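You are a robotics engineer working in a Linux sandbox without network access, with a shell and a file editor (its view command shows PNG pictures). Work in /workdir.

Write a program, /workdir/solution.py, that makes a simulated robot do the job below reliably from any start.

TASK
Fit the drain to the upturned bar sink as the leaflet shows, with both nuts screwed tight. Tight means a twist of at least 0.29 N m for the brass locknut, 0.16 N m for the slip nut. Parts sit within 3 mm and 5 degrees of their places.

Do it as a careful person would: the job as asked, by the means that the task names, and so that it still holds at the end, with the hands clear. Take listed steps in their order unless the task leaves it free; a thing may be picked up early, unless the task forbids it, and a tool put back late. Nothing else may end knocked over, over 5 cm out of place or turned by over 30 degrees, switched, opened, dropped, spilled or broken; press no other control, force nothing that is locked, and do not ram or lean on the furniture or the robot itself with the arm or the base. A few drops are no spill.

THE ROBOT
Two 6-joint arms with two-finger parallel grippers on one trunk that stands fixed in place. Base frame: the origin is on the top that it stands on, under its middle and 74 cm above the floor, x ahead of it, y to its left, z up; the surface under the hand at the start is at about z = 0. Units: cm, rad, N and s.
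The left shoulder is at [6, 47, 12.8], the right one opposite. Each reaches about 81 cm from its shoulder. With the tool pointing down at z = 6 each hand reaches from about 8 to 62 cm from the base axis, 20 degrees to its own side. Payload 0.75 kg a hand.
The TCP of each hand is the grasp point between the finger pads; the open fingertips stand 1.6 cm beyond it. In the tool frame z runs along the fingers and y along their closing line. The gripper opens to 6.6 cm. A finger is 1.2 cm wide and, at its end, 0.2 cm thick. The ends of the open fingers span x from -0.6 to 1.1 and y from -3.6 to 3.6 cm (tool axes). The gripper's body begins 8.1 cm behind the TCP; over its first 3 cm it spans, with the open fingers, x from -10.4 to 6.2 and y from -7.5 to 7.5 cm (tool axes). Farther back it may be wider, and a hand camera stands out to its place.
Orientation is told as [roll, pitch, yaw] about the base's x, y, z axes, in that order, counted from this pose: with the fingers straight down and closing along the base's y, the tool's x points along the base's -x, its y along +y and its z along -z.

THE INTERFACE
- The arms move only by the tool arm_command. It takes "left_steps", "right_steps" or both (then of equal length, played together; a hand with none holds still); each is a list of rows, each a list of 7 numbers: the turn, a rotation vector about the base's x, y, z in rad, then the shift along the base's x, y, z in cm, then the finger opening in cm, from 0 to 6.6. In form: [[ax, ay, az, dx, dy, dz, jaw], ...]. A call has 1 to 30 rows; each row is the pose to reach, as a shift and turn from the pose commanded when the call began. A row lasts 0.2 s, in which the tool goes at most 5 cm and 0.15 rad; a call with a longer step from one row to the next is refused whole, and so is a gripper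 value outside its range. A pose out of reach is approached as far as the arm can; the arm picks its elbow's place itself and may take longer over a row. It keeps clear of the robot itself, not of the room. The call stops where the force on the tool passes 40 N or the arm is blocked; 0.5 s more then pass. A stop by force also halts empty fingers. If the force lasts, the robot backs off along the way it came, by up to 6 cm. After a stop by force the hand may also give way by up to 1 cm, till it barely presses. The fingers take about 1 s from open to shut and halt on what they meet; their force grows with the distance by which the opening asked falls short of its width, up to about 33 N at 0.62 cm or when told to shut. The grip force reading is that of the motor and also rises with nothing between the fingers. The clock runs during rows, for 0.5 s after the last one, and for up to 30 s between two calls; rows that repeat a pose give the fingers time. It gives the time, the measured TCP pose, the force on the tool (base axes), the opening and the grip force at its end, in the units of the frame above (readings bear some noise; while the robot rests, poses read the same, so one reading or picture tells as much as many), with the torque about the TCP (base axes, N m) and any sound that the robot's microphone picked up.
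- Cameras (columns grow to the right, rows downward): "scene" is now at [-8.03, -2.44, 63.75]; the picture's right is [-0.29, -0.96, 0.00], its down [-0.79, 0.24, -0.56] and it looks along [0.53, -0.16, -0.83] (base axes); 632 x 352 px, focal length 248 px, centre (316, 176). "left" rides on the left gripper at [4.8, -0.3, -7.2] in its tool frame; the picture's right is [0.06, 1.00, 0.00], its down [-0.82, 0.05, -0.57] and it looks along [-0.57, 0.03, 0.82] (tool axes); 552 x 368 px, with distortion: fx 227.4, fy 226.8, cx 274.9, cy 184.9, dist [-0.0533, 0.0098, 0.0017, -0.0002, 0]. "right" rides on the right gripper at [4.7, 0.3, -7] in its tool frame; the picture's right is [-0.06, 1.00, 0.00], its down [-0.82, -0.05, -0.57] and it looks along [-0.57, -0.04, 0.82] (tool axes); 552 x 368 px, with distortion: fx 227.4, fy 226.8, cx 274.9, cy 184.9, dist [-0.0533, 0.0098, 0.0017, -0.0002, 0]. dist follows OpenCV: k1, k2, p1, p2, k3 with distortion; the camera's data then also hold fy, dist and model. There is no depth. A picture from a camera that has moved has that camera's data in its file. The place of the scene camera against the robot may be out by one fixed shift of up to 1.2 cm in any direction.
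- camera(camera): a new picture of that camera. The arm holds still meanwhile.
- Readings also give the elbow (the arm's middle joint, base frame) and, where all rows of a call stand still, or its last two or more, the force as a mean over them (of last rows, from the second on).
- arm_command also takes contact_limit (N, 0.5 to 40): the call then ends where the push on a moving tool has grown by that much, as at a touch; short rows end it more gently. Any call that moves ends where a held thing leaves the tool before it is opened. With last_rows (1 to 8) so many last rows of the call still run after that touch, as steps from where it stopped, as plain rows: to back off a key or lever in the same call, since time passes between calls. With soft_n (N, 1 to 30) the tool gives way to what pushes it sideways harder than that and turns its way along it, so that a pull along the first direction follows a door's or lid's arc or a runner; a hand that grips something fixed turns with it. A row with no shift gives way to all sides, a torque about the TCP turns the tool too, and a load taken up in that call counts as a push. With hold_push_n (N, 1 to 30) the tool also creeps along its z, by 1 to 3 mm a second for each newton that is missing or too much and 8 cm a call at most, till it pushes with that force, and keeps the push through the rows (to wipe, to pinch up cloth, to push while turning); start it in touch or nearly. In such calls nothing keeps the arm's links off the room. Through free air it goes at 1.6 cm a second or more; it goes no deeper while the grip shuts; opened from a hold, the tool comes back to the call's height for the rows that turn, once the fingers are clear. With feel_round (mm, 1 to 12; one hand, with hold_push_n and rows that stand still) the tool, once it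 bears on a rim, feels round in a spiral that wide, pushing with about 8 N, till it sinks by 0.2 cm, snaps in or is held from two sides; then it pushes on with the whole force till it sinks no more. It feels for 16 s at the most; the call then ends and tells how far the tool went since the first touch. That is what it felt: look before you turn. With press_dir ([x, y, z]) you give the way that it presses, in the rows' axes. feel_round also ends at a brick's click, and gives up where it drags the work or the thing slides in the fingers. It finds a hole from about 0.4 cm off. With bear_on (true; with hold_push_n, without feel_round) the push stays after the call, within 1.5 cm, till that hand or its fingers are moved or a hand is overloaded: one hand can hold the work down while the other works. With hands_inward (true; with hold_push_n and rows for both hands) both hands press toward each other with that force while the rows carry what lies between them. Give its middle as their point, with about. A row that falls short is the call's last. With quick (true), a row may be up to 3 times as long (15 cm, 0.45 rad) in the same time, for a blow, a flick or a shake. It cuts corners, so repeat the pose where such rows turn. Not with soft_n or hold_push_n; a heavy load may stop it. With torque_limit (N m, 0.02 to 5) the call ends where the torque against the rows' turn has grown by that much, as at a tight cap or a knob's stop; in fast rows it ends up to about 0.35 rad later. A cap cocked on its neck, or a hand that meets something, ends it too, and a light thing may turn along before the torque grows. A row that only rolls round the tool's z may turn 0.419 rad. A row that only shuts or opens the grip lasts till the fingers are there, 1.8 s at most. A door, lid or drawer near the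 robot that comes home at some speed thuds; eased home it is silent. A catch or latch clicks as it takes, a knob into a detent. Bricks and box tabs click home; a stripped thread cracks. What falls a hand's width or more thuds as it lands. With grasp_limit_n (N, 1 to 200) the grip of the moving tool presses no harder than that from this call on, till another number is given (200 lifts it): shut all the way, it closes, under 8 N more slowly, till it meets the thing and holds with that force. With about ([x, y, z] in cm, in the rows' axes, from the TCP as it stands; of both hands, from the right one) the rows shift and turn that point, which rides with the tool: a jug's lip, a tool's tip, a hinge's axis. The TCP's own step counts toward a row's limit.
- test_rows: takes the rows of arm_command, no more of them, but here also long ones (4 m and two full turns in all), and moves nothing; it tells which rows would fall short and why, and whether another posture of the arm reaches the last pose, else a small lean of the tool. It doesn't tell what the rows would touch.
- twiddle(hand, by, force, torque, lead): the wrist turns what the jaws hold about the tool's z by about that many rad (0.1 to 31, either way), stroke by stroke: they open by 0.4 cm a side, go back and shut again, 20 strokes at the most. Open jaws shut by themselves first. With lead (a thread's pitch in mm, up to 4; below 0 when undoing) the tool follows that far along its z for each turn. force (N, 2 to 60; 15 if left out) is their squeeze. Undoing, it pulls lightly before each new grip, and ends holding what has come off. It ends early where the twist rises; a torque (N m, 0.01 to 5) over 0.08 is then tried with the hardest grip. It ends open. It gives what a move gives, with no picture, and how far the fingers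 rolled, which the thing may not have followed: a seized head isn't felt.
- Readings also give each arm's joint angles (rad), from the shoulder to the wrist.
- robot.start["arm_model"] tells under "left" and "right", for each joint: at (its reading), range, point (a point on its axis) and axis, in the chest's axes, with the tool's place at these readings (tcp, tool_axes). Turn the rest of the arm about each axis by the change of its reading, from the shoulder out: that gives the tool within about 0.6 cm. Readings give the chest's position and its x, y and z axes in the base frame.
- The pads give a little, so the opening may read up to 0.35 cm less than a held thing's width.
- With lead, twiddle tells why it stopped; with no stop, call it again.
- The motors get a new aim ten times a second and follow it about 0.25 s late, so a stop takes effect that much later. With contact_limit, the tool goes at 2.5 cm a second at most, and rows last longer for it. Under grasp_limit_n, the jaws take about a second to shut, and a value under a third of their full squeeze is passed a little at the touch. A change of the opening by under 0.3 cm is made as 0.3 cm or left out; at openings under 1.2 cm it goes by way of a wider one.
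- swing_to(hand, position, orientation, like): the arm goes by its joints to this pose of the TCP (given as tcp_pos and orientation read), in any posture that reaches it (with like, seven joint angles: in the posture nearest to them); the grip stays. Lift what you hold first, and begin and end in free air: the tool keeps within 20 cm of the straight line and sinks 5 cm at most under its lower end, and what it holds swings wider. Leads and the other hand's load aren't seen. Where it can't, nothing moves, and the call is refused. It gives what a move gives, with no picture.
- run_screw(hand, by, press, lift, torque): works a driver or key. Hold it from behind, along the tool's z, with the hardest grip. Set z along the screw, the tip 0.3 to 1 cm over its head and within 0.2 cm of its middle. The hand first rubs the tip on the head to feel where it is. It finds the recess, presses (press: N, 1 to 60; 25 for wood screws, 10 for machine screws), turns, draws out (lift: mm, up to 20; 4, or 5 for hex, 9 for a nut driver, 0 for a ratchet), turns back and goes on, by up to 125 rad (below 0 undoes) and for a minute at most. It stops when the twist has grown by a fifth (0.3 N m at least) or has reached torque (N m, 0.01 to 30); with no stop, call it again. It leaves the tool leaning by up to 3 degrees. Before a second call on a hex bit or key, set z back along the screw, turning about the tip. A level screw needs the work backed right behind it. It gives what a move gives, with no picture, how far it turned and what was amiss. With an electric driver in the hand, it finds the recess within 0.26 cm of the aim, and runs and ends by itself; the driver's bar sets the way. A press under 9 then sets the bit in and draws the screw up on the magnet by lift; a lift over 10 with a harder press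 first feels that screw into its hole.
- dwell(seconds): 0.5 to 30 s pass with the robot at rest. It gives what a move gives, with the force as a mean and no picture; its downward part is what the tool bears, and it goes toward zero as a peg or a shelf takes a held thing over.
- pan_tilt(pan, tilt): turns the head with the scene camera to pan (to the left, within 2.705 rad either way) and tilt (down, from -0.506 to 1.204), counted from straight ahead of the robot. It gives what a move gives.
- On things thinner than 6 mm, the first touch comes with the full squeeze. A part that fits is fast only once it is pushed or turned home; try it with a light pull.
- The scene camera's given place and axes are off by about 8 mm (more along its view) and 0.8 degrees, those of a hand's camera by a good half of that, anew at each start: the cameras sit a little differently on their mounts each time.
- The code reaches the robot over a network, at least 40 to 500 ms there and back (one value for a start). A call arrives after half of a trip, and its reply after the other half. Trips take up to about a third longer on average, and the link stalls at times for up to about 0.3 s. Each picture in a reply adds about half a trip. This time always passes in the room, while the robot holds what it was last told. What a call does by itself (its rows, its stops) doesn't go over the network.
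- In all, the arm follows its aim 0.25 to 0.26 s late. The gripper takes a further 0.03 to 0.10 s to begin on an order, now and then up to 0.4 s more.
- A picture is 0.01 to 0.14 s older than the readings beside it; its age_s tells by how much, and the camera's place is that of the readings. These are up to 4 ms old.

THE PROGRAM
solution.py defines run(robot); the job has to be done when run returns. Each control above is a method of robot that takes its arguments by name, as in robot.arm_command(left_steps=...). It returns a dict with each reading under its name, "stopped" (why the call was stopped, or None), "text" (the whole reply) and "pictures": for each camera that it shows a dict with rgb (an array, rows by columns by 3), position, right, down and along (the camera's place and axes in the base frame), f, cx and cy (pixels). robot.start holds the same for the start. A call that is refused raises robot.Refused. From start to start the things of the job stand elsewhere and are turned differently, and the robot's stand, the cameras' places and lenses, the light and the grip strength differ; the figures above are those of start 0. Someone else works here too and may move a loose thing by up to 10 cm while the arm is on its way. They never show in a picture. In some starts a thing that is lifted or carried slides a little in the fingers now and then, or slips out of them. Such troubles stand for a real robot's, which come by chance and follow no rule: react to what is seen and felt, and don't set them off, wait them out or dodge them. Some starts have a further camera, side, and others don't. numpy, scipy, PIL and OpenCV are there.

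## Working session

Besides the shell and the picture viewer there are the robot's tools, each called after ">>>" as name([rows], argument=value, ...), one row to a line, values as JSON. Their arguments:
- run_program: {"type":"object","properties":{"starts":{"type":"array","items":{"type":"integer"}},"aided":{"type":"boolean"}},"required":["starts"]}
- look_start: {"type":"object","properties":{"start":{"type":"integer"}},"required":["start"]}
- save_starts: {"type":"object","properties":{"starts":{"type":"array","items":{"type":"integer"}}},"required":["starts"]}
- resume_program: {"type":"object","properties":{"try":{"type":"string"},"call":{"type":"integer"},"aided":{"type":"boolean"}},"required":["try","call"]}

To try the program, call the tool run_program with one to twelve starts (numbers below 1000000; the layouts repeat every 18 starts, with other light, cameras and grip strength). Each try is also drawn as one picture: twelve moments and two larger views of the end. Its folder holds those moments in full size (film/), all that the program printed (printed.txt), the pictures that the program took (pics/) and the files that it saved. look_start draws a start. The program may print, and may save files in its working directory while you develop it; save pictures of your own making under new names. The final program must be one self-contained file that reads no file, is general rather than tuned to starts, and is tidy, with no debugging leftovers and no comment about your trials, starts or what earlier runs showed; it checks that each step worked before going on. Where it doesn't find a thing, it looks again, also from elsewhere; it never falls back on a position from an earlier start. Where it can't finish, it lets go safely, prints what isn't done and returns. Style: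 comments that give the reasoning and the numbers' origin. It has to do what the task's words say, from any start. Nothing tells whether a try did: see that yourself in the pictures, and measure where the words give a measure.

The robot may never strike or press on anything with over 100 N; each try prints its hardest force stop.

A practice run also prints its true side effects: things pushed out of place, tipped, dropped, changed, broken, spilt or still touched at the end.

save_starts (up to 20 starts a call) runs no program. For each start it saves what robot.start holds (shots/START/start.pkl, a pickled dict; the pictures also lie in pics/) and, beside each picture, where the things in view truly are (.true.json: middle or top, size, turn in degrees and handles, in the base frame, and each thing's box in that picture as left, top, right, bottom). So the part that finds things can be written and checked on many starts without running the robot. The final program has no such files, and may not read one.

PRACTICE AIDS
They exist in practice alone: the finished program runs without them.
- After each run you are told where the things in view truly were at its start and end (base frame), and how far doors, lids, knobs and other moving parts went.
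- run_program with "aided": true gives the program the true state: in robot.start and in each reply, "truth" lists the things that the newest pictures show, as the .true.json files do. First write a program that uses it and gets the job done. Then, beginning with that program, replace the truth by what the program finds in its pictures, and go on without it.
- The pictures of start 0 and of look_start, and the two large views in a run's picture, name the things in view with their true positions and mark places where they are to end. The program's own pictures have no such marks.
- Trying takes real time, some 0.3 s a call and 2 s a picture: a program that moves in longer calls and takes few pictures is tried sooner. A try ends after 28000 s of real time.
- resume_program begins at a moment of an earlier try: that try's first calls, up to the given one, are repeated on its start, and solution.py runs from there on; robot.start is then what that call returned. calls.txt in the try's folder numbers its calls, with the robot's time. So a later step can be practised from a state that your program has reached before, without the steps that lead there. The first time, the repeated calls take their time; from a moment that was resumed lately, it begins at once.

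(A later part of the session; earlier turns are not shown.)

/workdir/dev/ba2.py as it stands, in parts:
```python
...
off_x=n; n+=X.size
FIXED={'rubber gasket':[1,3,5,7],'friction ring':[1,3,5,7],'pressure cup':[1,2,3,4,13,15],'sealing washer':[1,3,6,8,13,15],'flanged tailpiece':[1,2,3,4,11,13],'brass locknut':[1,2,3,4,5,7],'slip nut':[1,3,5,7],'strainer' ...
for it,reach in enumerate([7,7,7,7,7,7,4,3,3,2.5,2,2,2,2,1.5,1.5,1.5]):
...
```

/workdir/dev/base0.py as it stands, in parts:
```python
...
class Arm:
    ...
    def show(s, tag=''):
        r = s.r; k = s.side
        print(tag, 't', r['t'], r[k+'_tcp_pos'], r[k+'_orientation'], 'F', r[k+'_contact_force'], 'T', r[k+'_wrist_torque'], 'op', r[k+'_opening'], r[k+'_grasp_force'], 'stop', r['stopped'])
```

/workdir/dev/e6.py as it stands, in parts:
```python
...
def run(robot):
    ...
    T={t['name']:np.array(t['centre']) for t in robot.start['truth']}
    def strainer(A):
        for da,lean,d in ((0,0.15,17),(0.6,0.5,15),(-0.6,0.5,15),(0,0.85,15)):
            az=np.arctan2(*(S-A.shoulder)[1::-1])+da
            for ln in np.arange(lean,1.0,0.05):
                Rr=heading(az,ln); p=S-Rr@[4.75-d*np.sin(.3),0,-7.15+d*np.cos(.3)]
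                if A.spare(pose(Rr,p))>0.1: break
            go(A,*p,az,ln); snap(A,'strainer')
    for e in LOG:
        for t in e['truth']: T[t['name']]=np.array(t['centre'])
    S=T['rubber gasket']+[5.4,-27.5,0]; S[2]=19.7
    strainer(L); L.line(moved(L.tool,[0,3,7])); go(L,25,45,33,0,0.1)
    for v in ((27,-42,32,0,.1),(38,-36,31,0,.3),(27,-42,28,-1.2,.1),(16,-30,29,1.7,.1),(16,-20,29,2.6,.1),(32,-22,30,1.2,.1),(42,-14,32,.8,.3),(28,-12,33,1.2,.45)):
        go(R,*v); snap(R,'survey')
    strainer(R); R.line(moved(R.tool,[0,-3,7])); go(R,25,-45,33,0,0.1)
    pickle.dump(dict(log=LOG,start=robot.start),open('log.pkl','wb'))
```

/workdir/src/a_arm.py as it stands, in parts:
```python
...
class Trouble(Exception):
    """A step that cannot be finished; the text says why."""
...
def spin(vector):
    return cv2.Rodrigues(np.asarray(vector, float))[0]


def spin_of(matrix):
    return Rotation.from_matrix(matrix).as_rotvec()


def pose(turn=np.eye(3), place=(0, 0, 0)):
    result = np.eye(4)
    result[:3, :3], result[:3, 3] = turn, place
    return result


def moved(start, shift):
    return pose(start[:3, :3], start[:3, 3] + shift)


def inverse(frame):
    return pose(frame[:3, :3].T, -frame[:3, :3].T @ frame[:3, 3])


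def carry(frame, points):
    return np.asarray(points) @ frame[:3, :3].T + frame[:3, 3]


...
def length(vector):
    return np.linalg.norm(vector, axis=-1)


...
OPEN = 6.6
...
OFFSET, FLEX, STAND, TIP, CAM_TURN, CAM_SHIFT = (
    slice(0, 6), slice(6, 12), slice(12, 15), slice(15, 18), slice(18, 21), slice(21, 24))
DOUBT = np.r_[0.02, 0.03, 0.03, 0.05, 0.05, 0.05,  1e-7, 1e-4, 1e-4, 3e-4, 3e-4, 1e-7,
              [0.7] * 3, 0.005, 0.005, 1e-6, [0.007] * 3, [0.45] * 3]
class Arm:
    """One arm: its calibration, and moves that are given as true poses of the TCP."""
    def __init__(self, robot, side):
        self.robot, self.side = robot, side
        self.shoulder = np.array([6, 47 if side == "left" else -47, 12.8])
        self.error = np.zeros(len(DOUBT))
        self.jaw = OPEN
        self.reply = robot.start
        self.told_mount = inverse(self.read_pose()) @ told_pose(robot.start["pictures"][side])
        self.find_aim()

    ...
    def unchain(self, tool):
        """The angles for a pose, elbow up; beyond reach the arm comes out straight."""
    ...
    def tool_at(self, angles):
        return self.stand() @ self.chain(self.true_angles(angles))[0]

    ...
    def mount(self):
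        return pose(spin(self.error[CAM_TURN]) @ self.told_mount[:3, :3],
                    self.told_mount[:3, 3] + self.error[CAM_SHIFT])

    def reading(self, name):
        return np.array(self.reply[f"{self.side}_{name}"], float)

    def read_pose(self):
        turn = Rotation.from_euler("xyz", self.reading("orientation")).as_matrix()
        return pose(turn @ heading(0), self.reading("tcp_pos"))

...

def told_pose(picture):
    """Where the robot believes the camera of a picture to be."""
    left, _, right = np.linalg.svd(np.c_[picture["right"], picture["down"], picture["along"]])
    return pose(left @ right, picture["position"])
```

View /workdir/tmp/m.png

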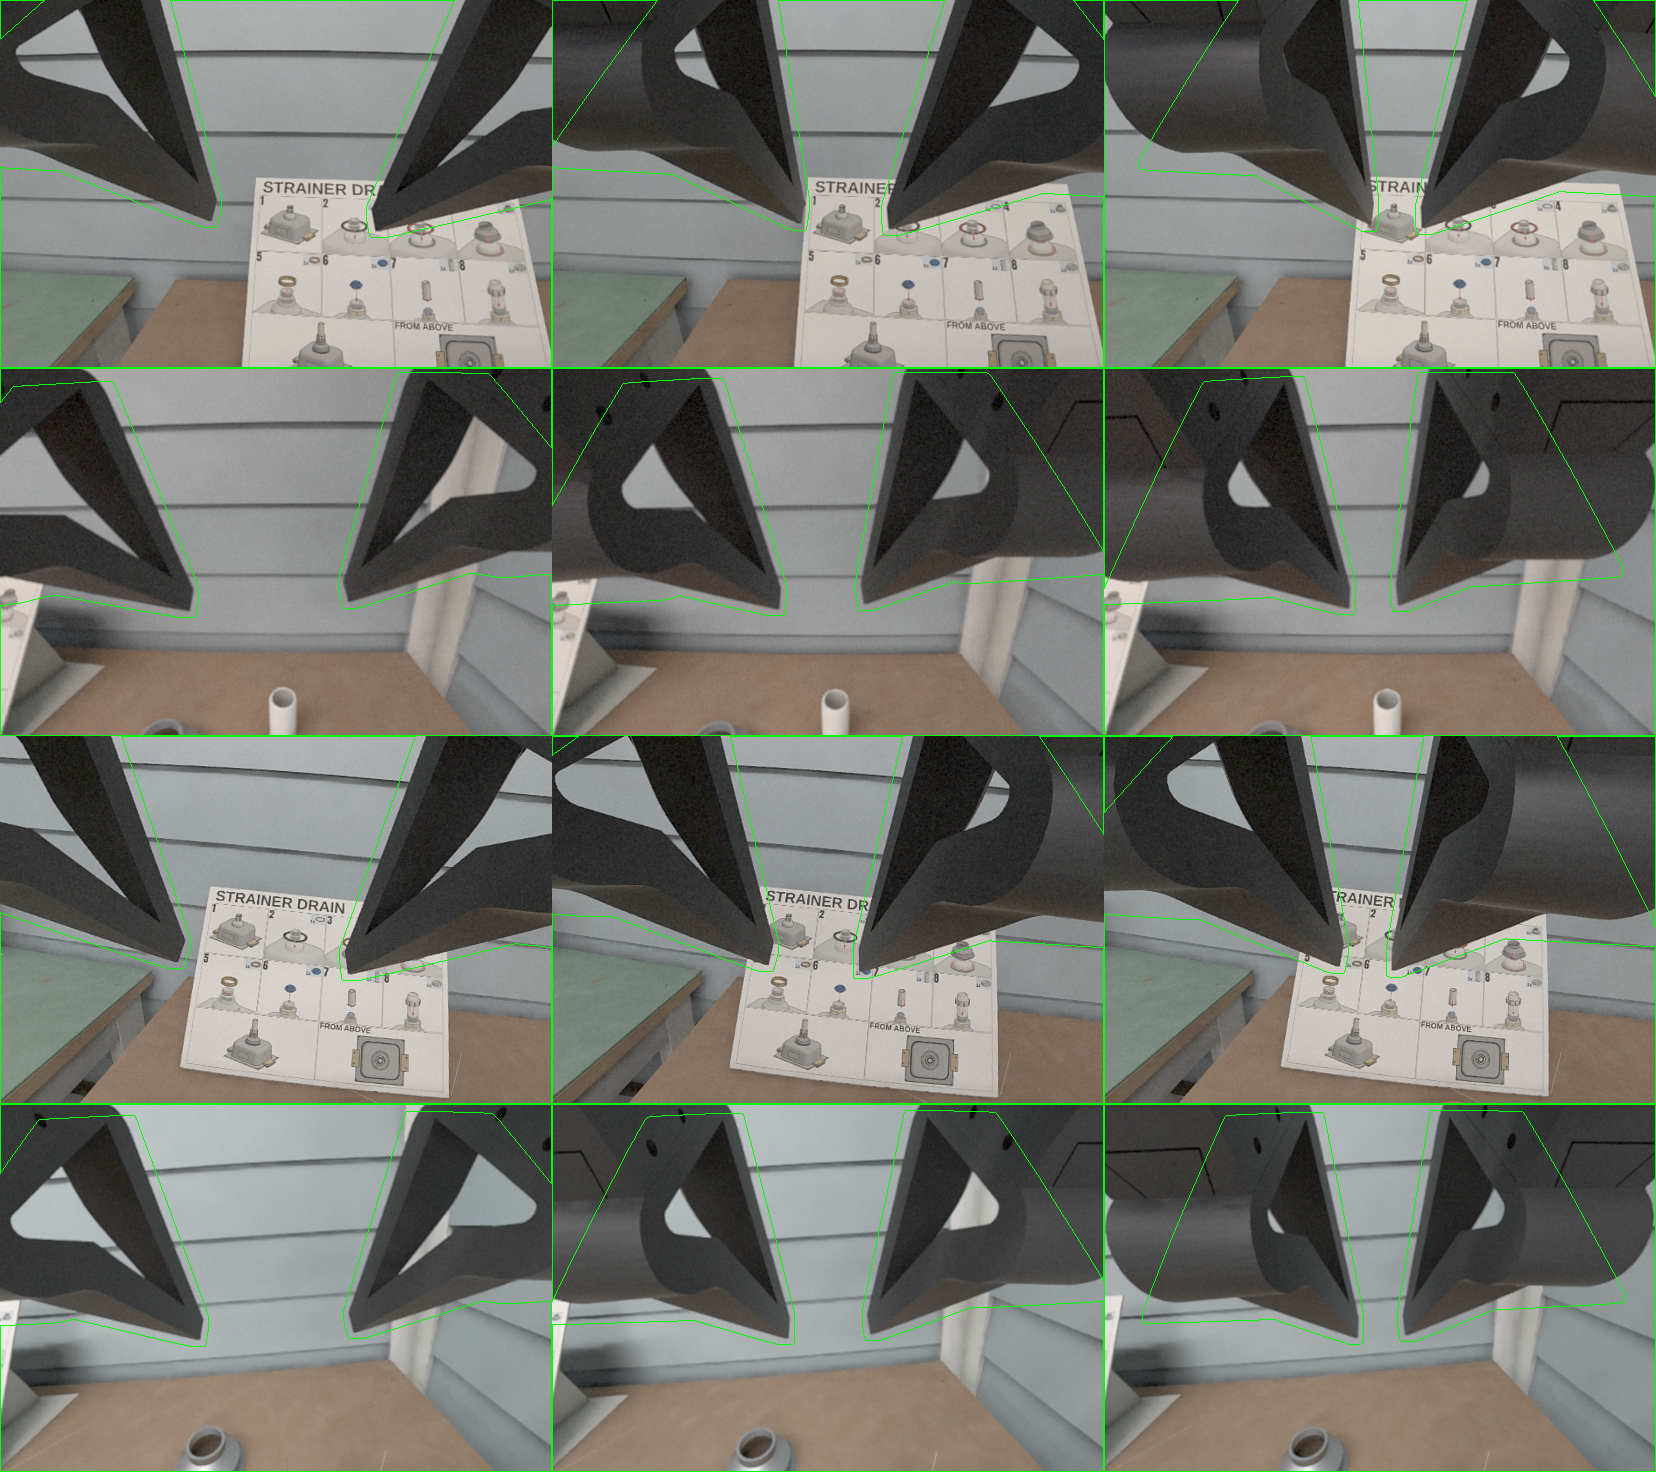

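```bash
cd /workdir; python3 - <<'EOF'
import pickle,numpy as np
exec(open('src/a_arm.py').read())
np.set_printoptions(precision=3,suppress=True,linewidth=200)
class Rb: pass
for side in ('left','right'):
    M=[]
    for s in range(18):
        r=Rb(); r.start=pickle.load(open(f'shots/{s}/start.pkl','rb')); A=Arm(r,side); M.append(np.r_[spin_of(A.told_mount[:3,:3]),A.told_mount[:3,3]])
    print(side,np.mean(M,0),np.std(M,0))
    for f in ('008_start1','008_start8','005_start1','005_start14'):
        d=pickle.load(open(f'runs/{f}/log.pkl','rb')); r=Rb(); r.start=d['start']; A=Arm(r,side); M=[];Q=[];Q2=[]
        for e in d['log']:
            if e['side']!=side: continue
            A.reply=e['r']; m=inverse(A.read_pose())@told_pose(e['pic']); M.append(np.r_[spin_of(m[:3,:3]),m[:3,3]])
            qj=A.reading('joint angles')[[0,1,3,4,5,6]]*([-1,1,1,-1,1,-1] if side=='left' else 1)
            Q.append((A.angles-qj)*1000)
        print('  ',f,np.mean(M,0),np.std(M,0),'q',np.mean(Q,0).round(1),np.std(Q,0).round(1))
EOF
```

```text
left [-0.49  -0.462  1.459  4.743 -0.298 -7.216] [0.001 0.001 0.001 0.05  0.045 0.021]
   008_start1 [-0.49  -0.462  1.46   4.774 -0.318 -7.232] [0.001 0.001 0.001 0.041 0.052 0.025] q [ 0.1 -0.3  0.2  0.3 -1.1 -1.1] [0.8 0.8 1.  1.  0.7 1.1]
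   008_start8 [-0.49  -0.462  1.459  4.729 -0.245 -7.186] [0.001 0.001 0.001 0.024 0.037 0.031] q [-0.2  0.1 -0.   0.5 -0.1 -0.9] [0.8 1.2 2.  1.  1.8 1.5]
   005_start1 [-0.491 -0.462  1.459  4.781 -0.31  -7.226] [0.002 0.002 0.001 0.038 0.048 0.027] q [-0.1 -0.9  1.2 -0.1 -1.  -0.8] [1.2 3.1 5.8 1.3 3.2 1.7]
   005_start14 [-0.489 -0.462  1.459  4.703 -0.311 -7.2  ] [0.002 0.002 0.002 0.047 0.039 0.047] q [ 0.1 -0.  -0.5  0.1 -0.2 -0.9] [0.9 2.  3.8 2.5 2.2 2.3]
right [-0.469 -0.498  1.574  4.735  0.282 -7.119] [0.001 0.001 0.001 0.055 0.047 0.032]
   008_start1 [-0.468 -0.498  1.574  4.799  0.32  -7.134] [0.001 0.001 0.001 0.045 0.049 0.015] q [-0.4 -0.2 -0.1  0.9 -0.4 -0.1] [0.6 0.9 0.8 1.6 1.  1.5]
   008_start8 [-0.469 -0.498  1.574  4.72   0.283 -7.114] [0.001 0.001 0.001 0.033 0.05  0.02 ] q [-0.  -0.1 -0.1  0.  -0.3  1. ] [0.9 0.8 1.  1.5 1.3 1.6]
   005_start1 [-0.469 -0.499  1.574  4.806  0.29  -7.14 ] [0.001 0.001 0.001 0.036 0.048 0.031] q [-0.3 -0.4  0.1 -0.  -0.6  0.5] [0.8 2.3 4.1 1.2 2.1 1.2]
   005_start14 [-0.468 -0.497  1.575  4.741  0.25  -7.131] [0.002 0.001 0.002 0.056 0.049 0.035] q [ 0.1  0.4 -1.2 -0.2  0.8  0.6] [1.  2.7 5.1 1.2 2.9 1.3]
```

```bash
cd /workdir; python3 - <<'EOF'
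s=open('src/a_arm.py').read()
s=s.replace('''        self.told_mount = inverse(self.read_pose()) @ told_pose(robot.start["pictures"][side])
''','''        self.told_mounts = [inverse(self.read_pose()) @ told_pose(robot.start["pictures"][side])]
''')
s=s.replace('''        return pose(spin(self.error[CAM_TURN]) @ self.told_mount[:3, :3],
                    self.told_mount[:3, 3] + self.error[CAM_SHIFT])
''','''        return remount(self.told_mounts[0], np.r_[self.error[CAM_TURN], self.error[CAM_SHIFT]])
''')
s=s.replace('''def told_pose(picture):
    """Where the robot believes the camera of a picture to be."""
    left, _, right = np.linalg.svd(np.c_[picture["right"], picture["down"], picture["along"]])
    return pose(left @ right, picture["position"])
''','''def squared_up(frame):
    left, _, right = np.linalg.svd(frame[:3, :3])
    return pose(left @ right, frame[:3, 3])


def told_pose(picture):
    """Where the robot believes the camera of a picture to be."""
    return squared_up(pose(np.c_[picture["right"], picture["down"], picture["along"]], picture["position"]))


def remount(mount, change):
    return pose(spin(change[:3]) @ mount[:3, :3], mount[:3, 3] + change[3:])
''')
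open('src/a_arm.py','w').write(s)
EOF
cat > src/b_see.py <<'EOF'


# -------------------------------------------------------------------- shapes

class Shape:
    """A body of revolution: its outline as (radius, height), counter-clockwise.

    rims and walls name the corners and the sides (by their first corner) that
    show as edges; rest is the height of what it lies on when laid out.
    """
    CELL = 0.02

    def __init__(self, name, outline, rims, walls=(), colour=None, rest=0.0):
        self.name, self.rims, self.walls, self.colour, self.rest = name, rims, walls, colour, rest
        self.outline = np.array(outline, float)
        self.radius, self.top = self.outline.max(0)
        self.floor = self.outline[:, 1].min() - 0.1
        self.middle = Z * np.mean(self.outline[list(rims), 1])
        cells = np.round((self.outline - [0, self.floor]) / self.CELL).astype(np.int32)
        section = np.zeros(cells.max(0)[::-1] + 6, np.uint8)
        cv2.fillPoly(section, [cells], 1)
        self.section = cv2.erode(section, np.ones((3, 3), np.uint8)) > 0
        self.sides = np.roll(self.outline, -1, 0) - self.outline

    def shows(self, points, eye):
        """Which points (in the shape's own axes) the body leaves open to the eye."""
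        ways = (eye - points) / length(eye - points)[:, None]
        steps = np.r_[np.arange(0.05, 1, 0.05), np.arange(1, np.hypot(2 * self.radius, self.top - self.floor), 0.12)]
        probes = points[:, None] + steps[:, None] * ways[:, None]
        rows = np.clip((probes[..., 2] - self.floor) / self.CELL + 0.5, 0, self.section.shape[0] - 1)
        columns = np.minimum(length(probes[..., :2]) / self.CELL + 0.5, self.section.shape[1] - 1)
        return ~self.section[rows.astype(int), columns.astype(int)].any(1)

    def edges(self, eye, focal, spacing=3.0):
        """Points on the edges that the eye sees, about spacing pixels apart, and their tangents."""
        pixel = length(eye - self.middle) / focal
        points, tangents = [], []
        for k in self.rims:
            count = int(np.clip(2 * np.pi * self.outline[k, 0] / (spacing * pixel), 14, 110))
            around = np.arange(count) * 2 * np.pi / count
            rim, tangent = revolve(self.outline[k], around), revolve((1, 0), around + np.pi / 2)
            across = np.cross(eye - rim, tangent)
            faces = [revolve(self.sides[j], around) for j in (k - 1, k)]
            widths = np.array([(face * across).sum(1) / length(across) for face in faces])
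            # A crease next to a face under 3 pixels wide melts into the edge beyond that face.
            clear = (widths[0] * widths[1] < 0) | (np.abs(widths).min(0) > 3 * pixel)
            points.append(rim[clear])
            tangents.append(tangent[clear])
        for k in self.walls:
            corner, side = self.outline[k], self.sides[k]
            cosine = (corner[0] + side[0] * (eye[2] - corner[1]) / side[1]) / max(length(eye[:2]), 1e-6)
            if abs(cosine) < 1:
                count = int(np.clip(length(side) * length(eye[:2]) / length(eye) / (spacing * pixel), 1, 30))
                along = corner + side * ((np.arange(count) + 0.5) / count)[:, None]
                for sign in (-1, 1):
                    around = np.full(count, np.arctan2(eye[1], eye[0]) + sign * np.arccos(cosine))
                    points.append(revolve(along.T, around))
                    tangents.append(revolve(side / length(side), around))
        points, tangents = np.vstack(points), np.vstack(tangents)
        shown = self.shows(points, eye)
        return points[shown], tangents[shown]

    def patches(self, eye):
        """Points on the faces that the eye sees, and on the ground round them."""
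        around = np.arange(12) * np.pi / 6
        faces = np.vstack([revolve(corner + side * share, around) for corner, side in zip(self.outline, self.sides)
                           if length(side) > 0.3 for share in ((0.5,) if length(side) < 3 else (0.2, 0.5, 0.8))])
        ground = np.vstack([revolve((self.radius + 0.7, 0), around), revolve((self.outline[:, 0].min() - 0.7, 0), around)])
        return faces[self.shows(faces, eye)], ground[self.shows(ground, eye)]


def revolve(point, around):
    radius, height = point
    return np.stack([radius * np.cos(around), radius * np.sin(around), height + 0 * around], 1)


# Outlines measured from close pictures.  The strainer's heights count from its top.
GASKET = Shape("rubber gasket", [(4.4, 0), (5.6, 0), (5.6, 0.4), (4.4, 0.4)], range(4), colour="black", rest=1.6)
RING = Shape("friction ring", [(4.4, 0), (5.6, 0), (5.6, 0.2), (4.4, 0.2)], range(4), colour="red", rest=1.6)
CUP = Shape("pressure cup", [(4.5, 0), (5.5, 0), (5.5, 0.27), (4.75, 0.27), (4.75, 2.07), (2.85, 3.9), (2.85, 5.2),
                             (2.45, 5.2), (2.45, 3.87), (4.5, 1.8)], (1, 2, 4, 5, 6, 7, 8), (3, 4, 5), "steel")
LOCKNUT = Shape("locknut", [(2.48, 0), (2.95, 0), (2.95, 1.1), (2.48, 1.1)], range(4), (1,), "brass")
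WASHER = Shape("sealing washer", [(1.18, 0), (1.45, 0), (1.55, 0.7), (2.05, 0.7), (2.05, 0.95), (1.55, 0.95),
                                  (1.42, 1.65), (1.18, 1.65)], (0, 3, 4, 6, 7), colour="blue")
TAILPIECE = Shape("tailpiece", [(1.6, 0), (2.05, 0), (2.05, 0.2), (1.9, 0.2), (1.89, 7.78), (1.75, 8), (1.58, 8)],
                  (0, 1, 4, 6), (3,), "white")
SLIP_NUT = Shape("slip nut", [(2.2, 0), (2.58, 0), (2.53, 1.6), (1.96, 1.6), (1.96, 1.3), (2.2, 1.3)], range(4),
                 colour="white")
STRAINER = Shape("strainer", [(0, -8.3), (4.2, -8.3), (4.2, -6.34), (2.32, -4.45), (2.32, -1.7), (2.05, -1.35),
                              (2.05, 0), (1.64, 0), (1.64, -1.52), (0, -1.52)], (2, 3, 6, 7, 8), (1, 3, 5), rest=19.7)
PARTS = (GASKET, RING, CUP, LOCKNUT, WASHER, TAILPIECE, SLIP_NUT)


# ------------------------------------------------------------------ pictures

# Straight edges of one finger's outline, in tool axes with y counted from the jaw's
# half opening; the side on which the finger lies; how many points to try on each.
FINGER_EDGES = (((0.872, 0.012, 1.616), (0.152, 0.004, 1.610), -1, 6),
                ((-0.048, -0.010, 1.767), (-2.230, 0.590, -4.307), -1, 30),
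                ((0.924, 0.277, 1.422), (1.738, 2.011, -2.609), 1, 20),
                ((1.765, 0.797, -5.125), (0.695, 0.762, -5.129), 1, 12),
                ((1.068, 0.585, -4.323), (1.791, 0.618, -5.086), -1, 8))
FINGER_OUTLINE = np.array([(-2.6, 0.68, -5.3), (-1.3, 0.34, -1.8), (0, 0, 1.62), (0.95, 0, 1.62), (0.95, 0.22, 1.62),
                           (1.85, 2.1, -2.8)])


def sample(image, pixels, how=cv2.INTER_LINEAR):
    flat = np.reshape(pixels, (-1, 2)).astype(np.float32)
    values = [cv2.remap(image, flat[None, k:k + 30000], None, how, borderMode=cv2.BORDER_CONSTANT)[0]
              for k in range(0, len(flat), 30000)]
    return np.concatenate(values).reshape(pixels.shape[:-1] + image.shape[2:])


def peak(values, index):
    """How far a parabola through a sampled peak puts it beside its sample."""
    rows = np.arange(len(index))
    before, at, after = values[rows, index - 1], values[rows, index], values[rows, index + 1]
    return np.clip(0.5 * (before - after) / np.minimum(before - 2 * at + after, -1e-6), -0.5, 0.5)


def ramp(values, low, high):
    return np.clip((values - low) / (high - low), 0, 1)


class View:
    """One picture of a hand's camera."""

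    def __init__(self, arm, picture):
        self.arm, self.sightings = arm, {}
        arm.told_mounts.append(inverse(arm.read_pose()) @ told_pose(picture))
        self.angles = arm.unchain(told_pose(picture) @ inverse(squared_up(np.mean(arm.told_mounts, 0))))
        self.opening = float(arm.reading("opening"))
        self.focal = np.array([picture["f"], picture.get("fy", picture["f"])])
        self.centre = np.array([picture["cx"], picture["cy"]])
        self.dist = picture.get("dist", np.zeros(5))
        self.image = cv2.GaussianBlur(picture["rgb"].astype(np.float32), (0, 0), 0.6)

    @property
    def camera(self):
        return self.arm.tool_at(self.angles) @ self.arm.mount

    def project(self, points):
        """Pixels of points in camera axes; far beside the picture for what the lens cannot see."""
        depth = np.maximum(points[..., 2], 1e-3)
        x, y = points[..., 0] / depth, points[..., 1] / depth
        square = np.minimum(x * x + y * y, 4)
        k1, k2, p1, p2, k3 = self.dist
        bulge = 1 + square * (k1 + square * (k2 + square * k3))
        warp = np.stack([2 * p1 * x * y + p2 * (square + 2 * x * x), p1 * (square + 2 * y * y) + 2 * p2 * x * y], -1)
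        flat = np.stack([x, y], -1) * bulge[..., None] + warp * (square < 4)[..., None]
        return np.clip(flat * self.focal + self.centre, -5000, 5000)

    def normals(self, points, tangents):
        along = self.project(points + 0.02 * tangents) - self.project(points)
        return along[..., ::-1] * [1, -1] / (length(along)[..., None] + 1e-9)

    def prepare(self):
        """Blank out the fingers, and work out the edges' direction at every pixel."""
        height, width = self.image.shape[:2]
        free = np.ones((height, width), np.uint8)
        for sign in (-1, 1):
            outline = (FINGER_OUTLINE + Y * self.opening / 2) * [1, sign, 1]
            pixels = self.project(carry(inverse(self.arm.mount), outline))
            border = self.centre[0] + sign * 2 * width
            corners = [(border, pixels[-1, 1]), (border, 2 * height), (pixels[0, 0], 2 * height)]
            cv2.fillPoly(free, [np.round(np.vstack([pixels, corners])).astype(np.int32)], 0)
        self.free = cv2.erode(free, np.ones((9, 9), np.uint8), borderValue=0).astype(np.float32)
        across, down = (cv2.Sobel(self.image, cv2.CV_32F, *way) / 8 for way in ((1, 0), (0, 1)))
        xx, yy, xy = ((a * b).mean(2) for a, b in ((across, across), (down, down), (across, down)))
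        # Twice the gradient's angle, so that dark on light and light on dark count alike;
        # its length fades under some 3 grey levels a pixel, which is the grain's size.
        self.grain = np.dstack([xx - yy, 2 * xy]) / (xx + yy + 9)[..., None] * self.free[..., None]

    def edge_score(self, pixels, normals):
        """For each row of pixels: how well edges with these normals run there, from 0 to about 1."""
        doubled = np.stack([normals[..., 0]**2 - normals[..., 1]**2, 2 * normals[..., 0] * normals[..., 1]], -1)
        seen = sample(self.free, pixels).sum(-1)
        return (sample(self.grain, pixels) * doubled).sum((-1, -2)) / np.maximum(seen, 0.55 * pixels.shape[-2])

    def template(self, shape, guess, spacing=3.0):
        """A shape's edge points and tangents in camera axes."""
        points, tangents = shape.edges(inverse(guess)[:3, 3], self.focal[0], spacing)
        return carry(guess, points), tangents @ guess[:3, :3].T

    def slide(self, shape, guess, sideways, deep):
        """The best place for a shape within so many cm across and along the line of sight."""
        points, tangents = self.template(shape, guess, 4.5)
        normals, middle = self.normals(points, tangents), carry(guess, shape.middle)
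        sight = middle / length(middle)
        right = np.cross(Y, sight) / length(np.cross(Y, sight))
        pixel = length(middle) / self.focal[0]
        # Steps that shift the outline by 1.5 pixels, sideways or by its change of size.
        across = steps_within(sideways, 1.5 * pixel)
        along = steps_within(deep, 1.5 * pixel * length(middle) / shape.radius)
        shifts = np.array(np.meshgrid(across, across, along)).reshape(3, -1).T @ [right, np.cross(sight, right), sight]
        scores = self.edge_score(self.project(points + shifts[:, None]), normals)
        return moved(guess, shifts[scores.argmax()]), scores.max()

    def find_edges(self, pixels, normals, reach):
        """Along each normal, the nearest strong edge: its distance and strength (0: none)."""
        steps = np.arange(-reach - 1.5, reach + 1.6, 0.5)
        beside = normals[:, ::-1] * [1, -1]
        lines = pixels[:, None] + steps[:, None] * normals[:, None]
        profile = np.mean([sample(self.image, lines + side * beside[:, None], cv2.INTER_CUBIC)
                           for side in (-1.2, 0, 1.2)], 0)
        slope = length(profile[:, 2:] - profile[:, :-2]) / np.sqrt(3)
        inner = slope[:, 1:-1]
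        merit = ((inner >= slope[:, :-2]) & (inner > slope[:, 2:]) & (inner > 1.8)) * np.sqrt(inner) \
            * np.exp(-(steps[2:-2] / reach)**2)
        best = merit.argmax(1) + 1
        return steps[best + 1] + 0.5 * peak(slope, best), slope[np.arange(len(best)), best] * (merit.max(1) > 0)

    def fit(self, shape, guess, tilt_doubt=0.04, reaches=(3.5, 2.5, 2, 1.5)):
        """Draw a shape's outline onto the picture's edges.  Gives a Sighting, or None."""
        found = guess
        prior = np.diag([0.25] * 3 + [tilt_doubt**-2] * 2)
        for reach in reaches:
            points, tangents = self.template(shape, found)
            pixels, normals = self.project(points), self.normals(points, tangents)
            seen = sample(self.free, pixels) > 0.99
            if seen.sum() < max(12, 0.3 * len(seen)):
                return None
            own, pixels, normals = carry(inverse(found), points[seen]), pixels[seen], normals[seen]
            distance, strength = self.find_edges(pixels, normals, reach)
            aims = (pixels * normals).sum(1) + distance

            def misses(frame):
                return (self.project(carry(frame, own)) * normals).sum(1) - aims
            for _ in range(3):
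                miss = misses(found)
                slopes = np.stack([misses(nudged(found, shape, step)) - miss for step in 1e-4 * np.eye(5)], 1) / 1e-4
                # Neighbouring points share their errors, so each counts as if 0.8 pixels off.
                weights = np.minimum(strength / 10, 1) / (1 + (3 * miss / reach)**2) / 0.8**2
                firmness = slopes.T @ (slopes * weights[:, None]) + prior
                pull = slopes.T @ (weights * miss) + prior @ difference(guess, found, shape)
                found = nudged(found, shape, -np.linalg.solve(firmness, pull))
        quality = np.mean((np.abs(miss) < 0.8) & (strength > 0))
        return Sighting(shape, found, np.linalg.inv(firmness), quality, seen.mean(), self.focal[0])

    def colours(self):
        """How much each pixel is like each part's colour, judged against the table's own."""
        logs = np.log(cv2.GaussianBlur(self.image, (0, 0), 0.5) + 8)
        tones = np.dstack([logs[..., 0] - logs[..., 1], logs[..., 1] - logs[..., 2], logs[..., 1]])
        red, yellow, _ = tones.transpose(2, 0, 1)
        brown = (self.free > 0) & (np.abs(red - 0.3) < 0.16) & (np.abs(yellow - 0.25) < 0.2)
        table = np.median(tones[brown], 0) if brown.sum() > 2000 else (0.3, 0.25, 4.5)
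        red, yellow, light = (tones - table).transpose(2, 0, 1)
        plain = ramp(red, -0.1, -0.18) * ramp(red, -0.6, -0.45) * ramp(yellow, 0.15, 0.0)
        return {"red": ramp(red, 0.12, 0.28), "blue": ramp(red + yellow, -0.75, -1.1),
                "brass": ramp(yellow, 0.15, 0.4) * ramp(red, 0.35, 0.2), "steel": plain,
                "white": plain * ramp(light, -0.1, 0.2), "black": ramp(light, -0.4, -0.65) * ramp(red, -0.05, -0.15)}

    def search(self, shape, places, colours):
        """Try a shape upright at all these places (base axes).  Gives the likeliest Sightings."""
        to_camera = inverse(self.camera)
        eye = self.camera[:3, 3]
        places = places[(sample(self.free, self.project(carry(to_camera, places + shape.middle))) > 0)
                        & (length(places - eye) < 70)]
        away = length((eye - places)[:, :2])
        bearing = np.arctan2(*(eye - places)[:, 1::-1].T)
        scores = np.zeros(len(places))
        # The shape looks the same from all places that are equally far from under the camera.
        for band in np.unique(np.round(away / 4)):
            chosen = np.flatnonzero(np.round(away / 4) == band)
            own_eye = np.array([4 * band + 0.1, 0, eye[2] - places[0, 2]])
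            turns = to_camera[:3, :3] @ Rotation.from_rotvec(bearing[chosen, None] * Z).as_matrix()
            origins = carry(to_camera, places[chosen])[:, None]

            def placed(points):
                return points @ turns.transpose(0, 2, 1) + origins
            if shape.colour:
                body, ground = (sample(colours[shape.colour] * self.free, self.project(placed(points))).mean(1)
                                for points in shape.patches(own_eye))
                scores[chosen] = body - ground
            else:
                points, tangents = shape.edges(own_eye, self.focal[0], 7)
                normals = self.normals(placed(points), tangents @ turns.transpose(0, 2, 1))
                scores[chosen] = self.edge_score(self.project(placed(points)), normals)
        results = []
        while len(places) and scores.max() > 0.25 and len(results) < 3:
            best = scores.argmax()
            guess = to_camera @ pose(place=places[best])
            guess, score = self.slide(shape, guess, 0.7, 0.06 * length(guess[:3, 3]))
            sighting = self.fit(shape, guess)
            if sighting:
                sighting.merit = score * sighting.quality * scores[best]
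                sighting.scores = (score, sighting.quality, scores[best], sighting.share)
            results.append(sighting)
            scores[length(places - places[best]) < shape.radius] = 0
        return sorted(filter(None, results), key=lambda sighting: -sighting.merit)


def steps_within(reach, step):
    count = min(int(np.ceil(reach / step)), 14)
    return np.linspace(-reach, reach, 2 * count + 1)


def nudged(frame, shape, step):
    """A shape's pose, shifted in the outer axes and tilted about its own middle."""
    turn = frame[:3, :3] @ spin([step[3], step[4], 0])
    return pose(turn, carry(frame, shape.middle) + step[:3] - turn @ shape.middle)


def difference(first, second, shape):
    """The step of nudged() that leads from one pose to another; a turn about the axis is no step."""
    axis = first[:3, :3].T @ second[:3, 2]
    return np.r_[carry(second, shape.middle) - carry(first, shape.middle), -axis[1], axis[0]]


class Sighting:
    """A shape's pose in a camera's axes, and the covariance of the steps of nudged()."""

    def __init__(self, shape, frame, spread, quality, share, focal):
        self.shape, self.frame, self.quality, self.share = shape, frame, quality, share
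        middle = carry(frame, shape.middle)
        pixel = length(middle) / focal
        # Blur and shine shift a whole outline by some 0.2 pixels, however many points it has.
        bias = 0.2 * pixel / shape.radius
        self.spread = spread + np.diag([(0.2 * pixel)**2] * 3 + [(2 * bias)**2] * 2)
        self.spread[:3, :3] += np.outer(middle, middle) * bias**2


def measure_mount(views):
    """The camera's true seat on the hand, from where the open fingers show.

    Gives the change from the told mount, and its covariance.
    """
    view = views[0]
    # The fingers are dark and stay put while all else changes, so the mean shows them alone.
    image = np.mean([each.image.max(2) for each in views], 0)
    points, tangents, signs = [], [], []
    for first, last, side, count in FINGER_EDGES:
        for sign in (-1, 1):
            points.append((np.linspace(first, last, count) + Y * OPEN / 2) * [1, sign, 1])
            tangents += [np.subtract(last, first) * [1, sign, 1] / length(np.subtract(last, first))] * count
            signs += [side * sign] * count
    points, tangents, signs = np.vstack(points), np.array(tangents), np.array(signs)
    told = view.arm.told_mounts[0]

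    def pixels_at(change):
        return view.project(carry(inverse(remount(told, change)), points))

    def normals_at(change):
        mount = remount(told, change)
        return signs[:, None] * view.normals(carry(inverse(mount), points), tangents @ mount[:3, :3])
    logs = np.log(image + 20)
    change = np.zeros(6)
    for reach, blur in ((1.4, 4.0), (0.25, 1.5)):
        soft = cv2.GaussianBlur(logs, (0, 0), blur)
        slope = np.dstack([cv2.Sobel(soft, cv2.CV_32F, 1, 0), cv2.Sobel(soft, cv2.CV_32F, 0, 1)]) * blur
        axis = np.linspace(-reach, reach, 21)
        shifts = change[3:] + np.array(np.meshgrid(axis, axis, axis)).reshape(3, -1).T
        pixels = view.project((points - told[:3, 3] - shifts[:, None]) @ told[:3, :3])
        change[3:] = shifts[np.tanh((sample(slope, pixels) * normals_at(change)).sum(2)).sum(1).argmax()]
    prior = np.diag(np.r_[DOUBT[CAM_TURN], DOUBT[CAM_SHIFT]]**-2)
    for reach in (6, 5, 4, 3, 2, 2):
        pixels, normals = pixels_at(change), normals_at(change)
        steps = np.arange(-reach - 1.5, reach + 1.6, 0.5)
        profile = sample(image, pixels[:, None] + steps[:, None] * normals[:, None], cv2.INTER_CUBIC)
        slope = profile[:, 2:] - profile[:, :-2]
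        best = slope[:, 1:-1].argmax(1) + 1
        aims = (pixels * normals).sum(1) + steps[best + 1] + 0.5 * peak(slope, best)
        usable = (slope.max(1) > 3) & (np.abs(pixels - view.centre) < view.centre - 12).all(1)
        for _ in range(3):
            miss = (pixels_at(change) * normals).sum(1) - aims
            slopes = np.stack([(pixels_at(change + step) * normals).sum(1) - aims - miss
                               for step in 1e-5 * np.eye(6)], 1) / 1e-5
            weights = usable / (1 + (4 * miss / reach)**2)
            firmness = slopes.T @ (slopes * weights[:, None]) + prior
            change -= np.linalg.solve(firmness, slopes.T @ (weights * miss) + prior @ change)
    if np.sum(usable & (np.abs(miss) < 1)) < 50:
        raise Trouble(f"the {view.arm.side} camera does not show the fingers")
    return change, np.linalg.inv(firmness) + np.diag([0.001] * 3 + [0.04, 0.02, 0.03])**2
EOF
cat > dev/off.py <<'EOF'
import pickle,sys,time,glob
for f in sorted(glob.glob('/workdir/src/[a-d]_*.py')): exec(compile(open(f).read(),f,'exec'))
np.set_printoptions(precision=3,suppress=True,linewidth=200)
class Rb: pass
def load(f):
    d=pickle.load(open(f'/workdir/runs/{f}/log.pkl','rb')); r=Rb(); r.start=d['start']
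    arms={s:Arm(r,s) for s in ('left','right')}; V=[]; T={t['name']:np.array(t['centre']) for t in d['start'].get('truth',[])}
    for e in d['log']:
        A=arms[e['side']]; A.reply=e['r']; v=View(A,e['pic']); v.tag=e['tag']; v.rgb=e['pic']['rgb']; V.append(v)
        for t in e.get('truth') or []: T[t['name']]=np.array(t['centre'])
    T['locknut']=T.get('brass locknut'); T['tailpiece']=T.get('flanged tailpiece'); T['strainer']=T['rubber gasket']+[5.4,-27.5,0]
    return arms,V,T
def draw(v,items,s=2,box=None,rot=True):
    im=cv2.resize(np.clip(255*(v.rgb[:,:,::-1]/255.)**0.75,0,255).astype(np.uint8),None,fx=s,fy=s,interpolation=cv2.INTER_CUBIC); al=[]
    for shape,fr in items:
        uv=v.project(v.template(shape,fr,4)[0]); al.append(uv)
        for u in uv: cv2.circle(im,tuple(int(a) for a in np.round((u+.5)*s-.5)),1,(0,255,0),-1)
    if box:
        al=np.vstack(al); c=(al.min(0)+al.max(0))/2; h=min(max(np.ptp(al,axis=0).max()/2+6,20),180)
        im=cv2.getRectSubPix(im,(int(2*h*s),int(2*h*s)),tuple(map(float,(c+.5)*s))); im=cv2.resize(im,(box,box),interpolation=cv2.INTER_AREA)
    return np.ascontiguousarray(im[::-1,::-1])
def grid(ims,cols):
    ims=list(ims)
    while len(ims)%cols: ims.append(np.zeros_like(ims[0]))
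    return np.vstack([np.hstack(ims[i:i+cols]) for i in range(0,len(ims),cols)])
EOF
cat > dev/t5.py <<'EOF'
exec(open('/workdir/dev/off.py').read())
def places(shape):
    if shape is STRAINER: g=np.mgrid[12:48:.3,-24:24:.3]
    else: g=np.mgrid[-8:66:.5,-66:66:.5]
    return np.c_[g.reshape(2,-1).T,np.full(g[0].size,shape.rest)]
for f in sys.argv[1:]:
    arms,V,T=load(f)
    for A in arms.values():
        t0=time.time(); c,S=measure_mount([v for v in V if v.arm is A and v.tag=='survey'][:4]); A.error[18:]=c
        print(A.side,np.degrees(c[:3]),c[3:],np.sqrt(np.diag(S)),time.time()-t0)
    for i,v in enumerate(V):
        t0=time.time(); v.prepare(); col=v.colours(); out=[]
        for sh in PARTS+(STRAINER,):
            for s in v.search(sh,places(sh),col)[:2]:
                p=(v.camera@s.frame)[:3,3]; e=length((p-T[sh.name])[:2])
                if s.merit>0.05 or e<5: out.append('%s%s %.1f m%.2f(%s)'%('' if e<5 else '!!',sh.name[:4],e,s.merit,' '.join('%d'%(100*x) for x in s.scores)))
        print(i,v.arm.side[0],'%.1fs'%(time.time()-t0),'; '.join(out))
EOF
python3 dev/t5.py 008_start1 008_start8
```

```text
left [-0.476  0.057 -0.587] [-0.102  0.588  0.358] [0.002 0.002 0.002 0.042 0.034 0.032] 0.7548468112945557
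right [-0.191  0.222 -0.05 ] [-0.448 -0.353 -0.319] [0.003 0.002 0.002 0.042 0.036 0.031] 0.5094423294067383
0 l 0.7s fric 0.5 m0.84(85 99 99 100); !!tail 40.9 m0.09(20 62 71 93); slip 0.3 m0.71(89 96 81 86)
1 l 0.5s !!tail 105.4 m0.08(28 41 70 100); !!tail 68.9 m0.08(22 58 59 65); slip 0.1 m0.74(91 86 94 100)
2 l 0.8s rubb 0.4 m0.35(84 100 41 71); fric 0.2 m0.85(87 96 100 100); slip 0.6 m0.60(88 87 77 100)
3 l 0.7s fric 0.5 m0.60(90 98 66 56); !!tail 100.3 m0.08(20 48 76 100); !!tail 42.4 m0.07(23 48 64 97); !!slip 61.4 m0.08(29 55 46 85)
4 l 1.1s fric 0.4 m0.50(89 96 58 56); pres 1.1 m0.44(70 86 71 100); !!pres 44.3 m0.08(22 46 81 95); !!tail 42.3 m0.08(28 40 71 100); !!slip 63.2 m0.09(45 51 40 100); !!slip 60.5 m0.08(31 60 44 100); stra 0.7 m0.11(43 72 35 52); !!stra 24.9 m0.06(35 57 29 47)
5 l 1.0s pres 0.3 m0.45(65 81 84 100); lock 5.0 m0.17(59 65 44 66); seal 4.9 m0.35(68 78 64 100); seal 1.0 m0.05(25 63 29 100); tail 0.8 m0.59(80 93 79 100); !!tail 43.4 m0.07(23 41 76 100); !!slip 65.5 m0.11(46 58 40 100); stra 0.6 m0.16(50 61 52 96)
6 l 0.9s pres 0.5 m0.45(67 90 73 81); lock 0.5 m0.33(68 69 68 100); tail 0.9 m0.65(83 96 80 100); tail 1.5 m0.34(53 96 65 100); !!slip 88.7 m0.05(22 58 41 100); stra 0.2 m0.19(58 66 48 100)
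7 l 1.0s lock 0.8 m0.35(60 80 73 100); seal 1.0 m0.71(81 94 92 89); seal 1.8 m0.15(64 66 34 85); tail 0.6 m0.71(85 96 85 100); tail 0.4 m0.52(69 93 79 100); !!slip 89.6 m0.10(30 58 58 100); !!slip 78.1 m0.06(25 46 54 100); stra 0.2 m0.11(45 56 43 90)
8 l 0.9s pres 0.5 m0.43(64 87 76 100); !!pres 45.4 m0.06(19 41 77 72); lock 2.1 m0.26(62 58 71 100); !!tail 47.1 m0.09(24 54 65 70); !!slip 68.7 m0.05(23 41 51 100); stra 0.3 m0.12(48 56 42 92)
9 l 0.9s tail 0.2 m0.67(83 96 82 100); tail 0.4 m0.57(76 96 77 100); !!slip 99.2 m0.18(43 73 55 100); !!slip 89.2 m0.12(25 66 69 100); stra 0.3 m0.08(45 57 29 80)
10 r 0.6s lock 1.1 m0.36(93 78 49 60); tail 1.6 m0.64(87 94 76 100); !!slip 85.6 m0.16(58 65 43 100)
11 r 0.6s pres 0.9 m0.43(78 87 62 70); tail 0.5 m0.78(94 95 87 100); !!tail 29.5 m0.12(34 47 73 94); !!slip 85.0 m0.24(68 61 57 100); !!slip 54.2 m0.06(26 48 47 100)
12 r 0.5s tail 1.5 m0.69(90 95 79 100); !!tail 33.9 m0.11(30 51 67 100); !!slip 87.0 m0.21(64 68 47 100)
13 r 0.9s pres 2.4 m0.55(71 90 85 100); !!pres 43.9 m0.12(29 50 79 100); lock 0.9 m0.65(88 83 88 100); seal 0.4 m0.28(85 80 41 100); !!tail 43.6 m0.13(30 62 65 100); !!slip 27.3 m0.07(33 44 49 100); stra 2.4 m0.18(60 53 55 100)
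14 r 0.7s !!pres 43.7 m0.13(29 51 87 88); seal 0.3 m0.23(87 77 34 100); !!tail 39.3 m0.05(27 30 60 100); stra 1.7 m0.16(60 57 46 98)
15 r 1.0s fric 3.4 m0.56(75 91 81 100); pres 1.1 m0.63(75 91 89 100); !!pres 44.5 m0.09(20 47 92 91); !!tail 39.9 m0.15(36 54 74 100); !!tail 45.1 m0.12(34 40 89 100); !!stra 13.3 m0.12(53 54 41 57); !!stra 9.6 m0.07(37 55 34 53)
16 r 0.7s fric 3.3 m0.20(63 91 33 46); !!tail 40.5 m0.15(40 55 66 82); !!tail 39.6 m0.08(16 58 82 65); !!stra 14.8 m0.06(38 44 36 59)
17 r 0.9s fric 1.8 m0.64(77 93 88 100); !!tail 42.7 m0.12(32 39 91 100); !!tail 54.6 m0.06(33 29 60 100); stra 0.5 m0.23(59 65 59 96); !!stra 24.5 m0.08(37 56 38 47)
18 r 1.0s rubb 2.0 m0.19(79 89 26 83); fric 2.3 m0.73(81 96 92 100); !!tail 55.4 m0.06(27 31 71 100); !!tail 51.2 m0.05(18 43 66 100); slip 3.8 m0.26(65 62 64 100); !!slip 7.8 m0.08(34 62 34 100); stra 0.1 m0.23(58 70 56 100)
19 r 0.9s fric 1.7 m0.46(79 94 61 70); !!pres 44.7 m0.05(20 33 74 76); slip 1.8 m0.22(66 65 49 100); !!slip 28.2 m0.06(32 44 39 100); stra 0.2 m0.18(52 73 45 86); stra 5.0 m0.04(31 41 32 100)
20 r 1.0s fric 1.8 m0.42(82 92 55 65); !!slip 75.5 m0.05(26 40 49 100); !!slip 36.4 m0.05(26 40 47 100); stra 0.3 m0.10(46 50 41 89); !!stra 9.2 m0.07(40 51 33 76)
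21 r 1.0s rubb 4.0 m0.15(67 68 32 100); !!tail 54.1 m0.16(41 52 70 69); !!tail 56.4 m0.11(30 52 69 78); slip 3.9 m0.34(63 90 59 100); !!slip 35.1 m0.06(26 51 41 100); stra 0.2 m0.10(45 50 44 75); !!stra 23.5 m0.06(41 41 34 62)
left [-0.25   0.142 -0.296] [ 0.676  0.088 -0.898] [0.003 0.003 0.003 0.044 0.044 0.032] 0.8498001098632812
right [-0.216 -0.185  0.344] [ 0.145 -0.18  -0.134] [0.002 0.002 0.002 0.042 0.035 0.031] 0.611785888671875
0 l 0.8s rubb 0.9 m0.19(71 93 28 51); fric 0.5 m0.70(79 97 89 88); !!tail 60.4 m0.11(34 42 73 100); !!tail 50.7 m0.07(20 54 60 62); slip 0.2 m0.76(93 85 95 100)
1 l 0.6s !!tail 60.0 m0.08(32 34 69 100); slip 0.4 m0.67(93 74 96 100)
2 l 0.9s rubb 0.8 m0.50(82 95 62 100); fric 0.5 m0.81(82 99 99 100); !!tail 38.1 m0.07(35 27 69 100); !!slip 27.4 m0.05(22 48 45 100); stra 1.5 m0.04(29 43 27 45)
3 l 0.7s fric 0.5 m0.84(86 97 100 100); slip 0.3 m0.29(93 66 45 53)
4 l 1.1s fric 0.4 m0.79(86 99 92 88); !!pres 49.9 m0.07(19 43 83 100); !!tail 25.4 m0.09(36 33 75 97); stra 0.9 m0.10(43 55 42 85); !!stra 20.6 m0.06(38 50 31 47)
5 l 1.0s pres 1.1 m0.17(45 69 52 100); lock 1.0 m0.27(65 72 55 97); seal 4.4 m0.60(80 75 98 100); seal 2.3 m0.06(33 58 30 100); tail 2.1 m0.25(56 67 64 100); !!tail 36.7 m0.08(27 42 64 80); !!slip 79.6 m0.13(47 54 51 100); stra 0.8 m0.11(44 62 38 100)
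6 l 1.1s pres 0.4 m0.37(56 83 77 100); seal 4.1 m0.32(75 48 86 100); seal 2.7 m0.02(22 33 26 100); tail 0.2 m0.65(87 100 73 100); !!slip 79.3 m0.10(43 55 42 100); stra 0.4 m0.23(60 68 55 100)
7 l 1.0s !!slip 61.8 m0.06(27 38 52 100); stra 0.7 m0.10(46 51 42 95)
8 l 1.2s !!pres 51.3 m0.06(20 38 80 89); lock 1.2 m0.24(64 82 45 77); seal 2.1 m0.60(78 84 91 100); seal 3.7 m0.08(40 57 32 100); !!tail 27.2 m0.05(32 27 56 70); !!slip 76.2 m0.06(26 50 41 100); stra 0.5 m0.18(54 60 53 100)
9 l 1.4s lock 1.8 m0.43(62 93 73 100); !!tail 13.8 m0.12(29 51 78 68); !!tail 15.6 m0.08(31 35 74 61); stra 0.2 m0.10(49 61 32 89); !!stra 23.0 m0.05(38 44 31 100)
10 r 0.8s pres 1.5 m0.60(77 87 87 100); !!pres 35.2 m0.06(19 40 78 86); tail 2.9 m0.51(82 97 63 100); !!tail 15.9 m0.07(23 35 90 100)
11 r 0.9s !!tail 15.1 m0.08(25 40 83 94); !!tail 18.0 m0.05(25 41 50 80); !!slip 66.5 m0.15(59 61 40 59)
12 r 0.7s pres 1.1 m0.33(69 89 53 58)
13 r 1.0s !!pres 48.5 m0.14(34 50 81 72); seal 2.6 m0.38(78 86 56 92); !!tail 26.5 m0.09(36 31 74 100); !!slip 63.5 m0.15(51 64 44 100); stra 1.9 m0.18(53 62 53 90); !!stra 13.8 m0.05(34 44 34 100)
14 r 0.8s !!pres 46.6 m0.15(31 51 87 100); lock 3.7 m0.20(95 76 27 59); seal 2.8 m0.34(81 81 51 100); !!tail 22.4 m0.11(37 43 69 100); stra 1.1 m0.16(56 54 53 72)
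15 r 1.1s fric 3.6 m0.23(55 83 49 100); !!pres 46.7 m0.20(36 64 86 79); !!pres 39.2 m0.05(18 43 64 100); tail 2.0 m0.41(83 76 63 100); !!tail 19.4 m0.08(27 31 91 100); !!slip 67.6 m0.25(65 68 56 100)
16 r 0.9s !!fric 5.3 m0.15(65 63 36 100); !!tail 19.7 m0.09(29 39 80 100); !!slip 11.1 m0.17(60 70 40 93); !!slip 18.2 m0.06(37 50 30 90)
17 r 1.1s fric 4.2 m0.36(71 76 66 100); !!tail 22.0 m0.12(30 45 87 100); !!tail 47.9 m0.09(36 41 59 100); stra 1.1 m0.13(46 69 39 100); !!stra 12.2 m0.05(29 50 34 58)
18 r 1.2s fric 0.8 m0.68(78 97 88 100); !!tail 26.7 m0.07(23 46 60 100); !!tail 54.3 m0.06(21 48 60 100); slip 4.7 m0.24(59 70 58 100); stra 1.2 m0.12(47 52 47 100)
19 r 1.2s rubb 1.6 m0.11(55 79 25 100); fric 0.6 m0.45(73 94 65 79); !!slip 38.3 m0.07(33 43 47 100); !!stra 21.5 m0.08(45 47 36 73); stra 1.2 m0.06(40 44 34 85)
20 r 1.0s rubb 3.8 m0.11(71 57 26 87); fric 0.5 m0.41(76 87 61 77); !!pres 86.8 m0.07(27 38 67 66); tail 3.8 m0.82(84 97 98 100); !!tail 31.2 m0.09(21 65 69 100); slip 2.9 m0.27(70 83 45 100); !!slip 73.7 m0.09(35 56 47 100); !!stra 9.5 m0.07(44 48 32 59); stra 1.3 m0.07(38 50 35 100)
21 r 0.9s !!tail 69.5 m0.07(19 37 94 100); !!slip 20.1 m0.09(35 35 67 100); !!slip 18.8 m0.07(34 28 68 100); stra 0.6 m0.05(34 46 33 77)
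```

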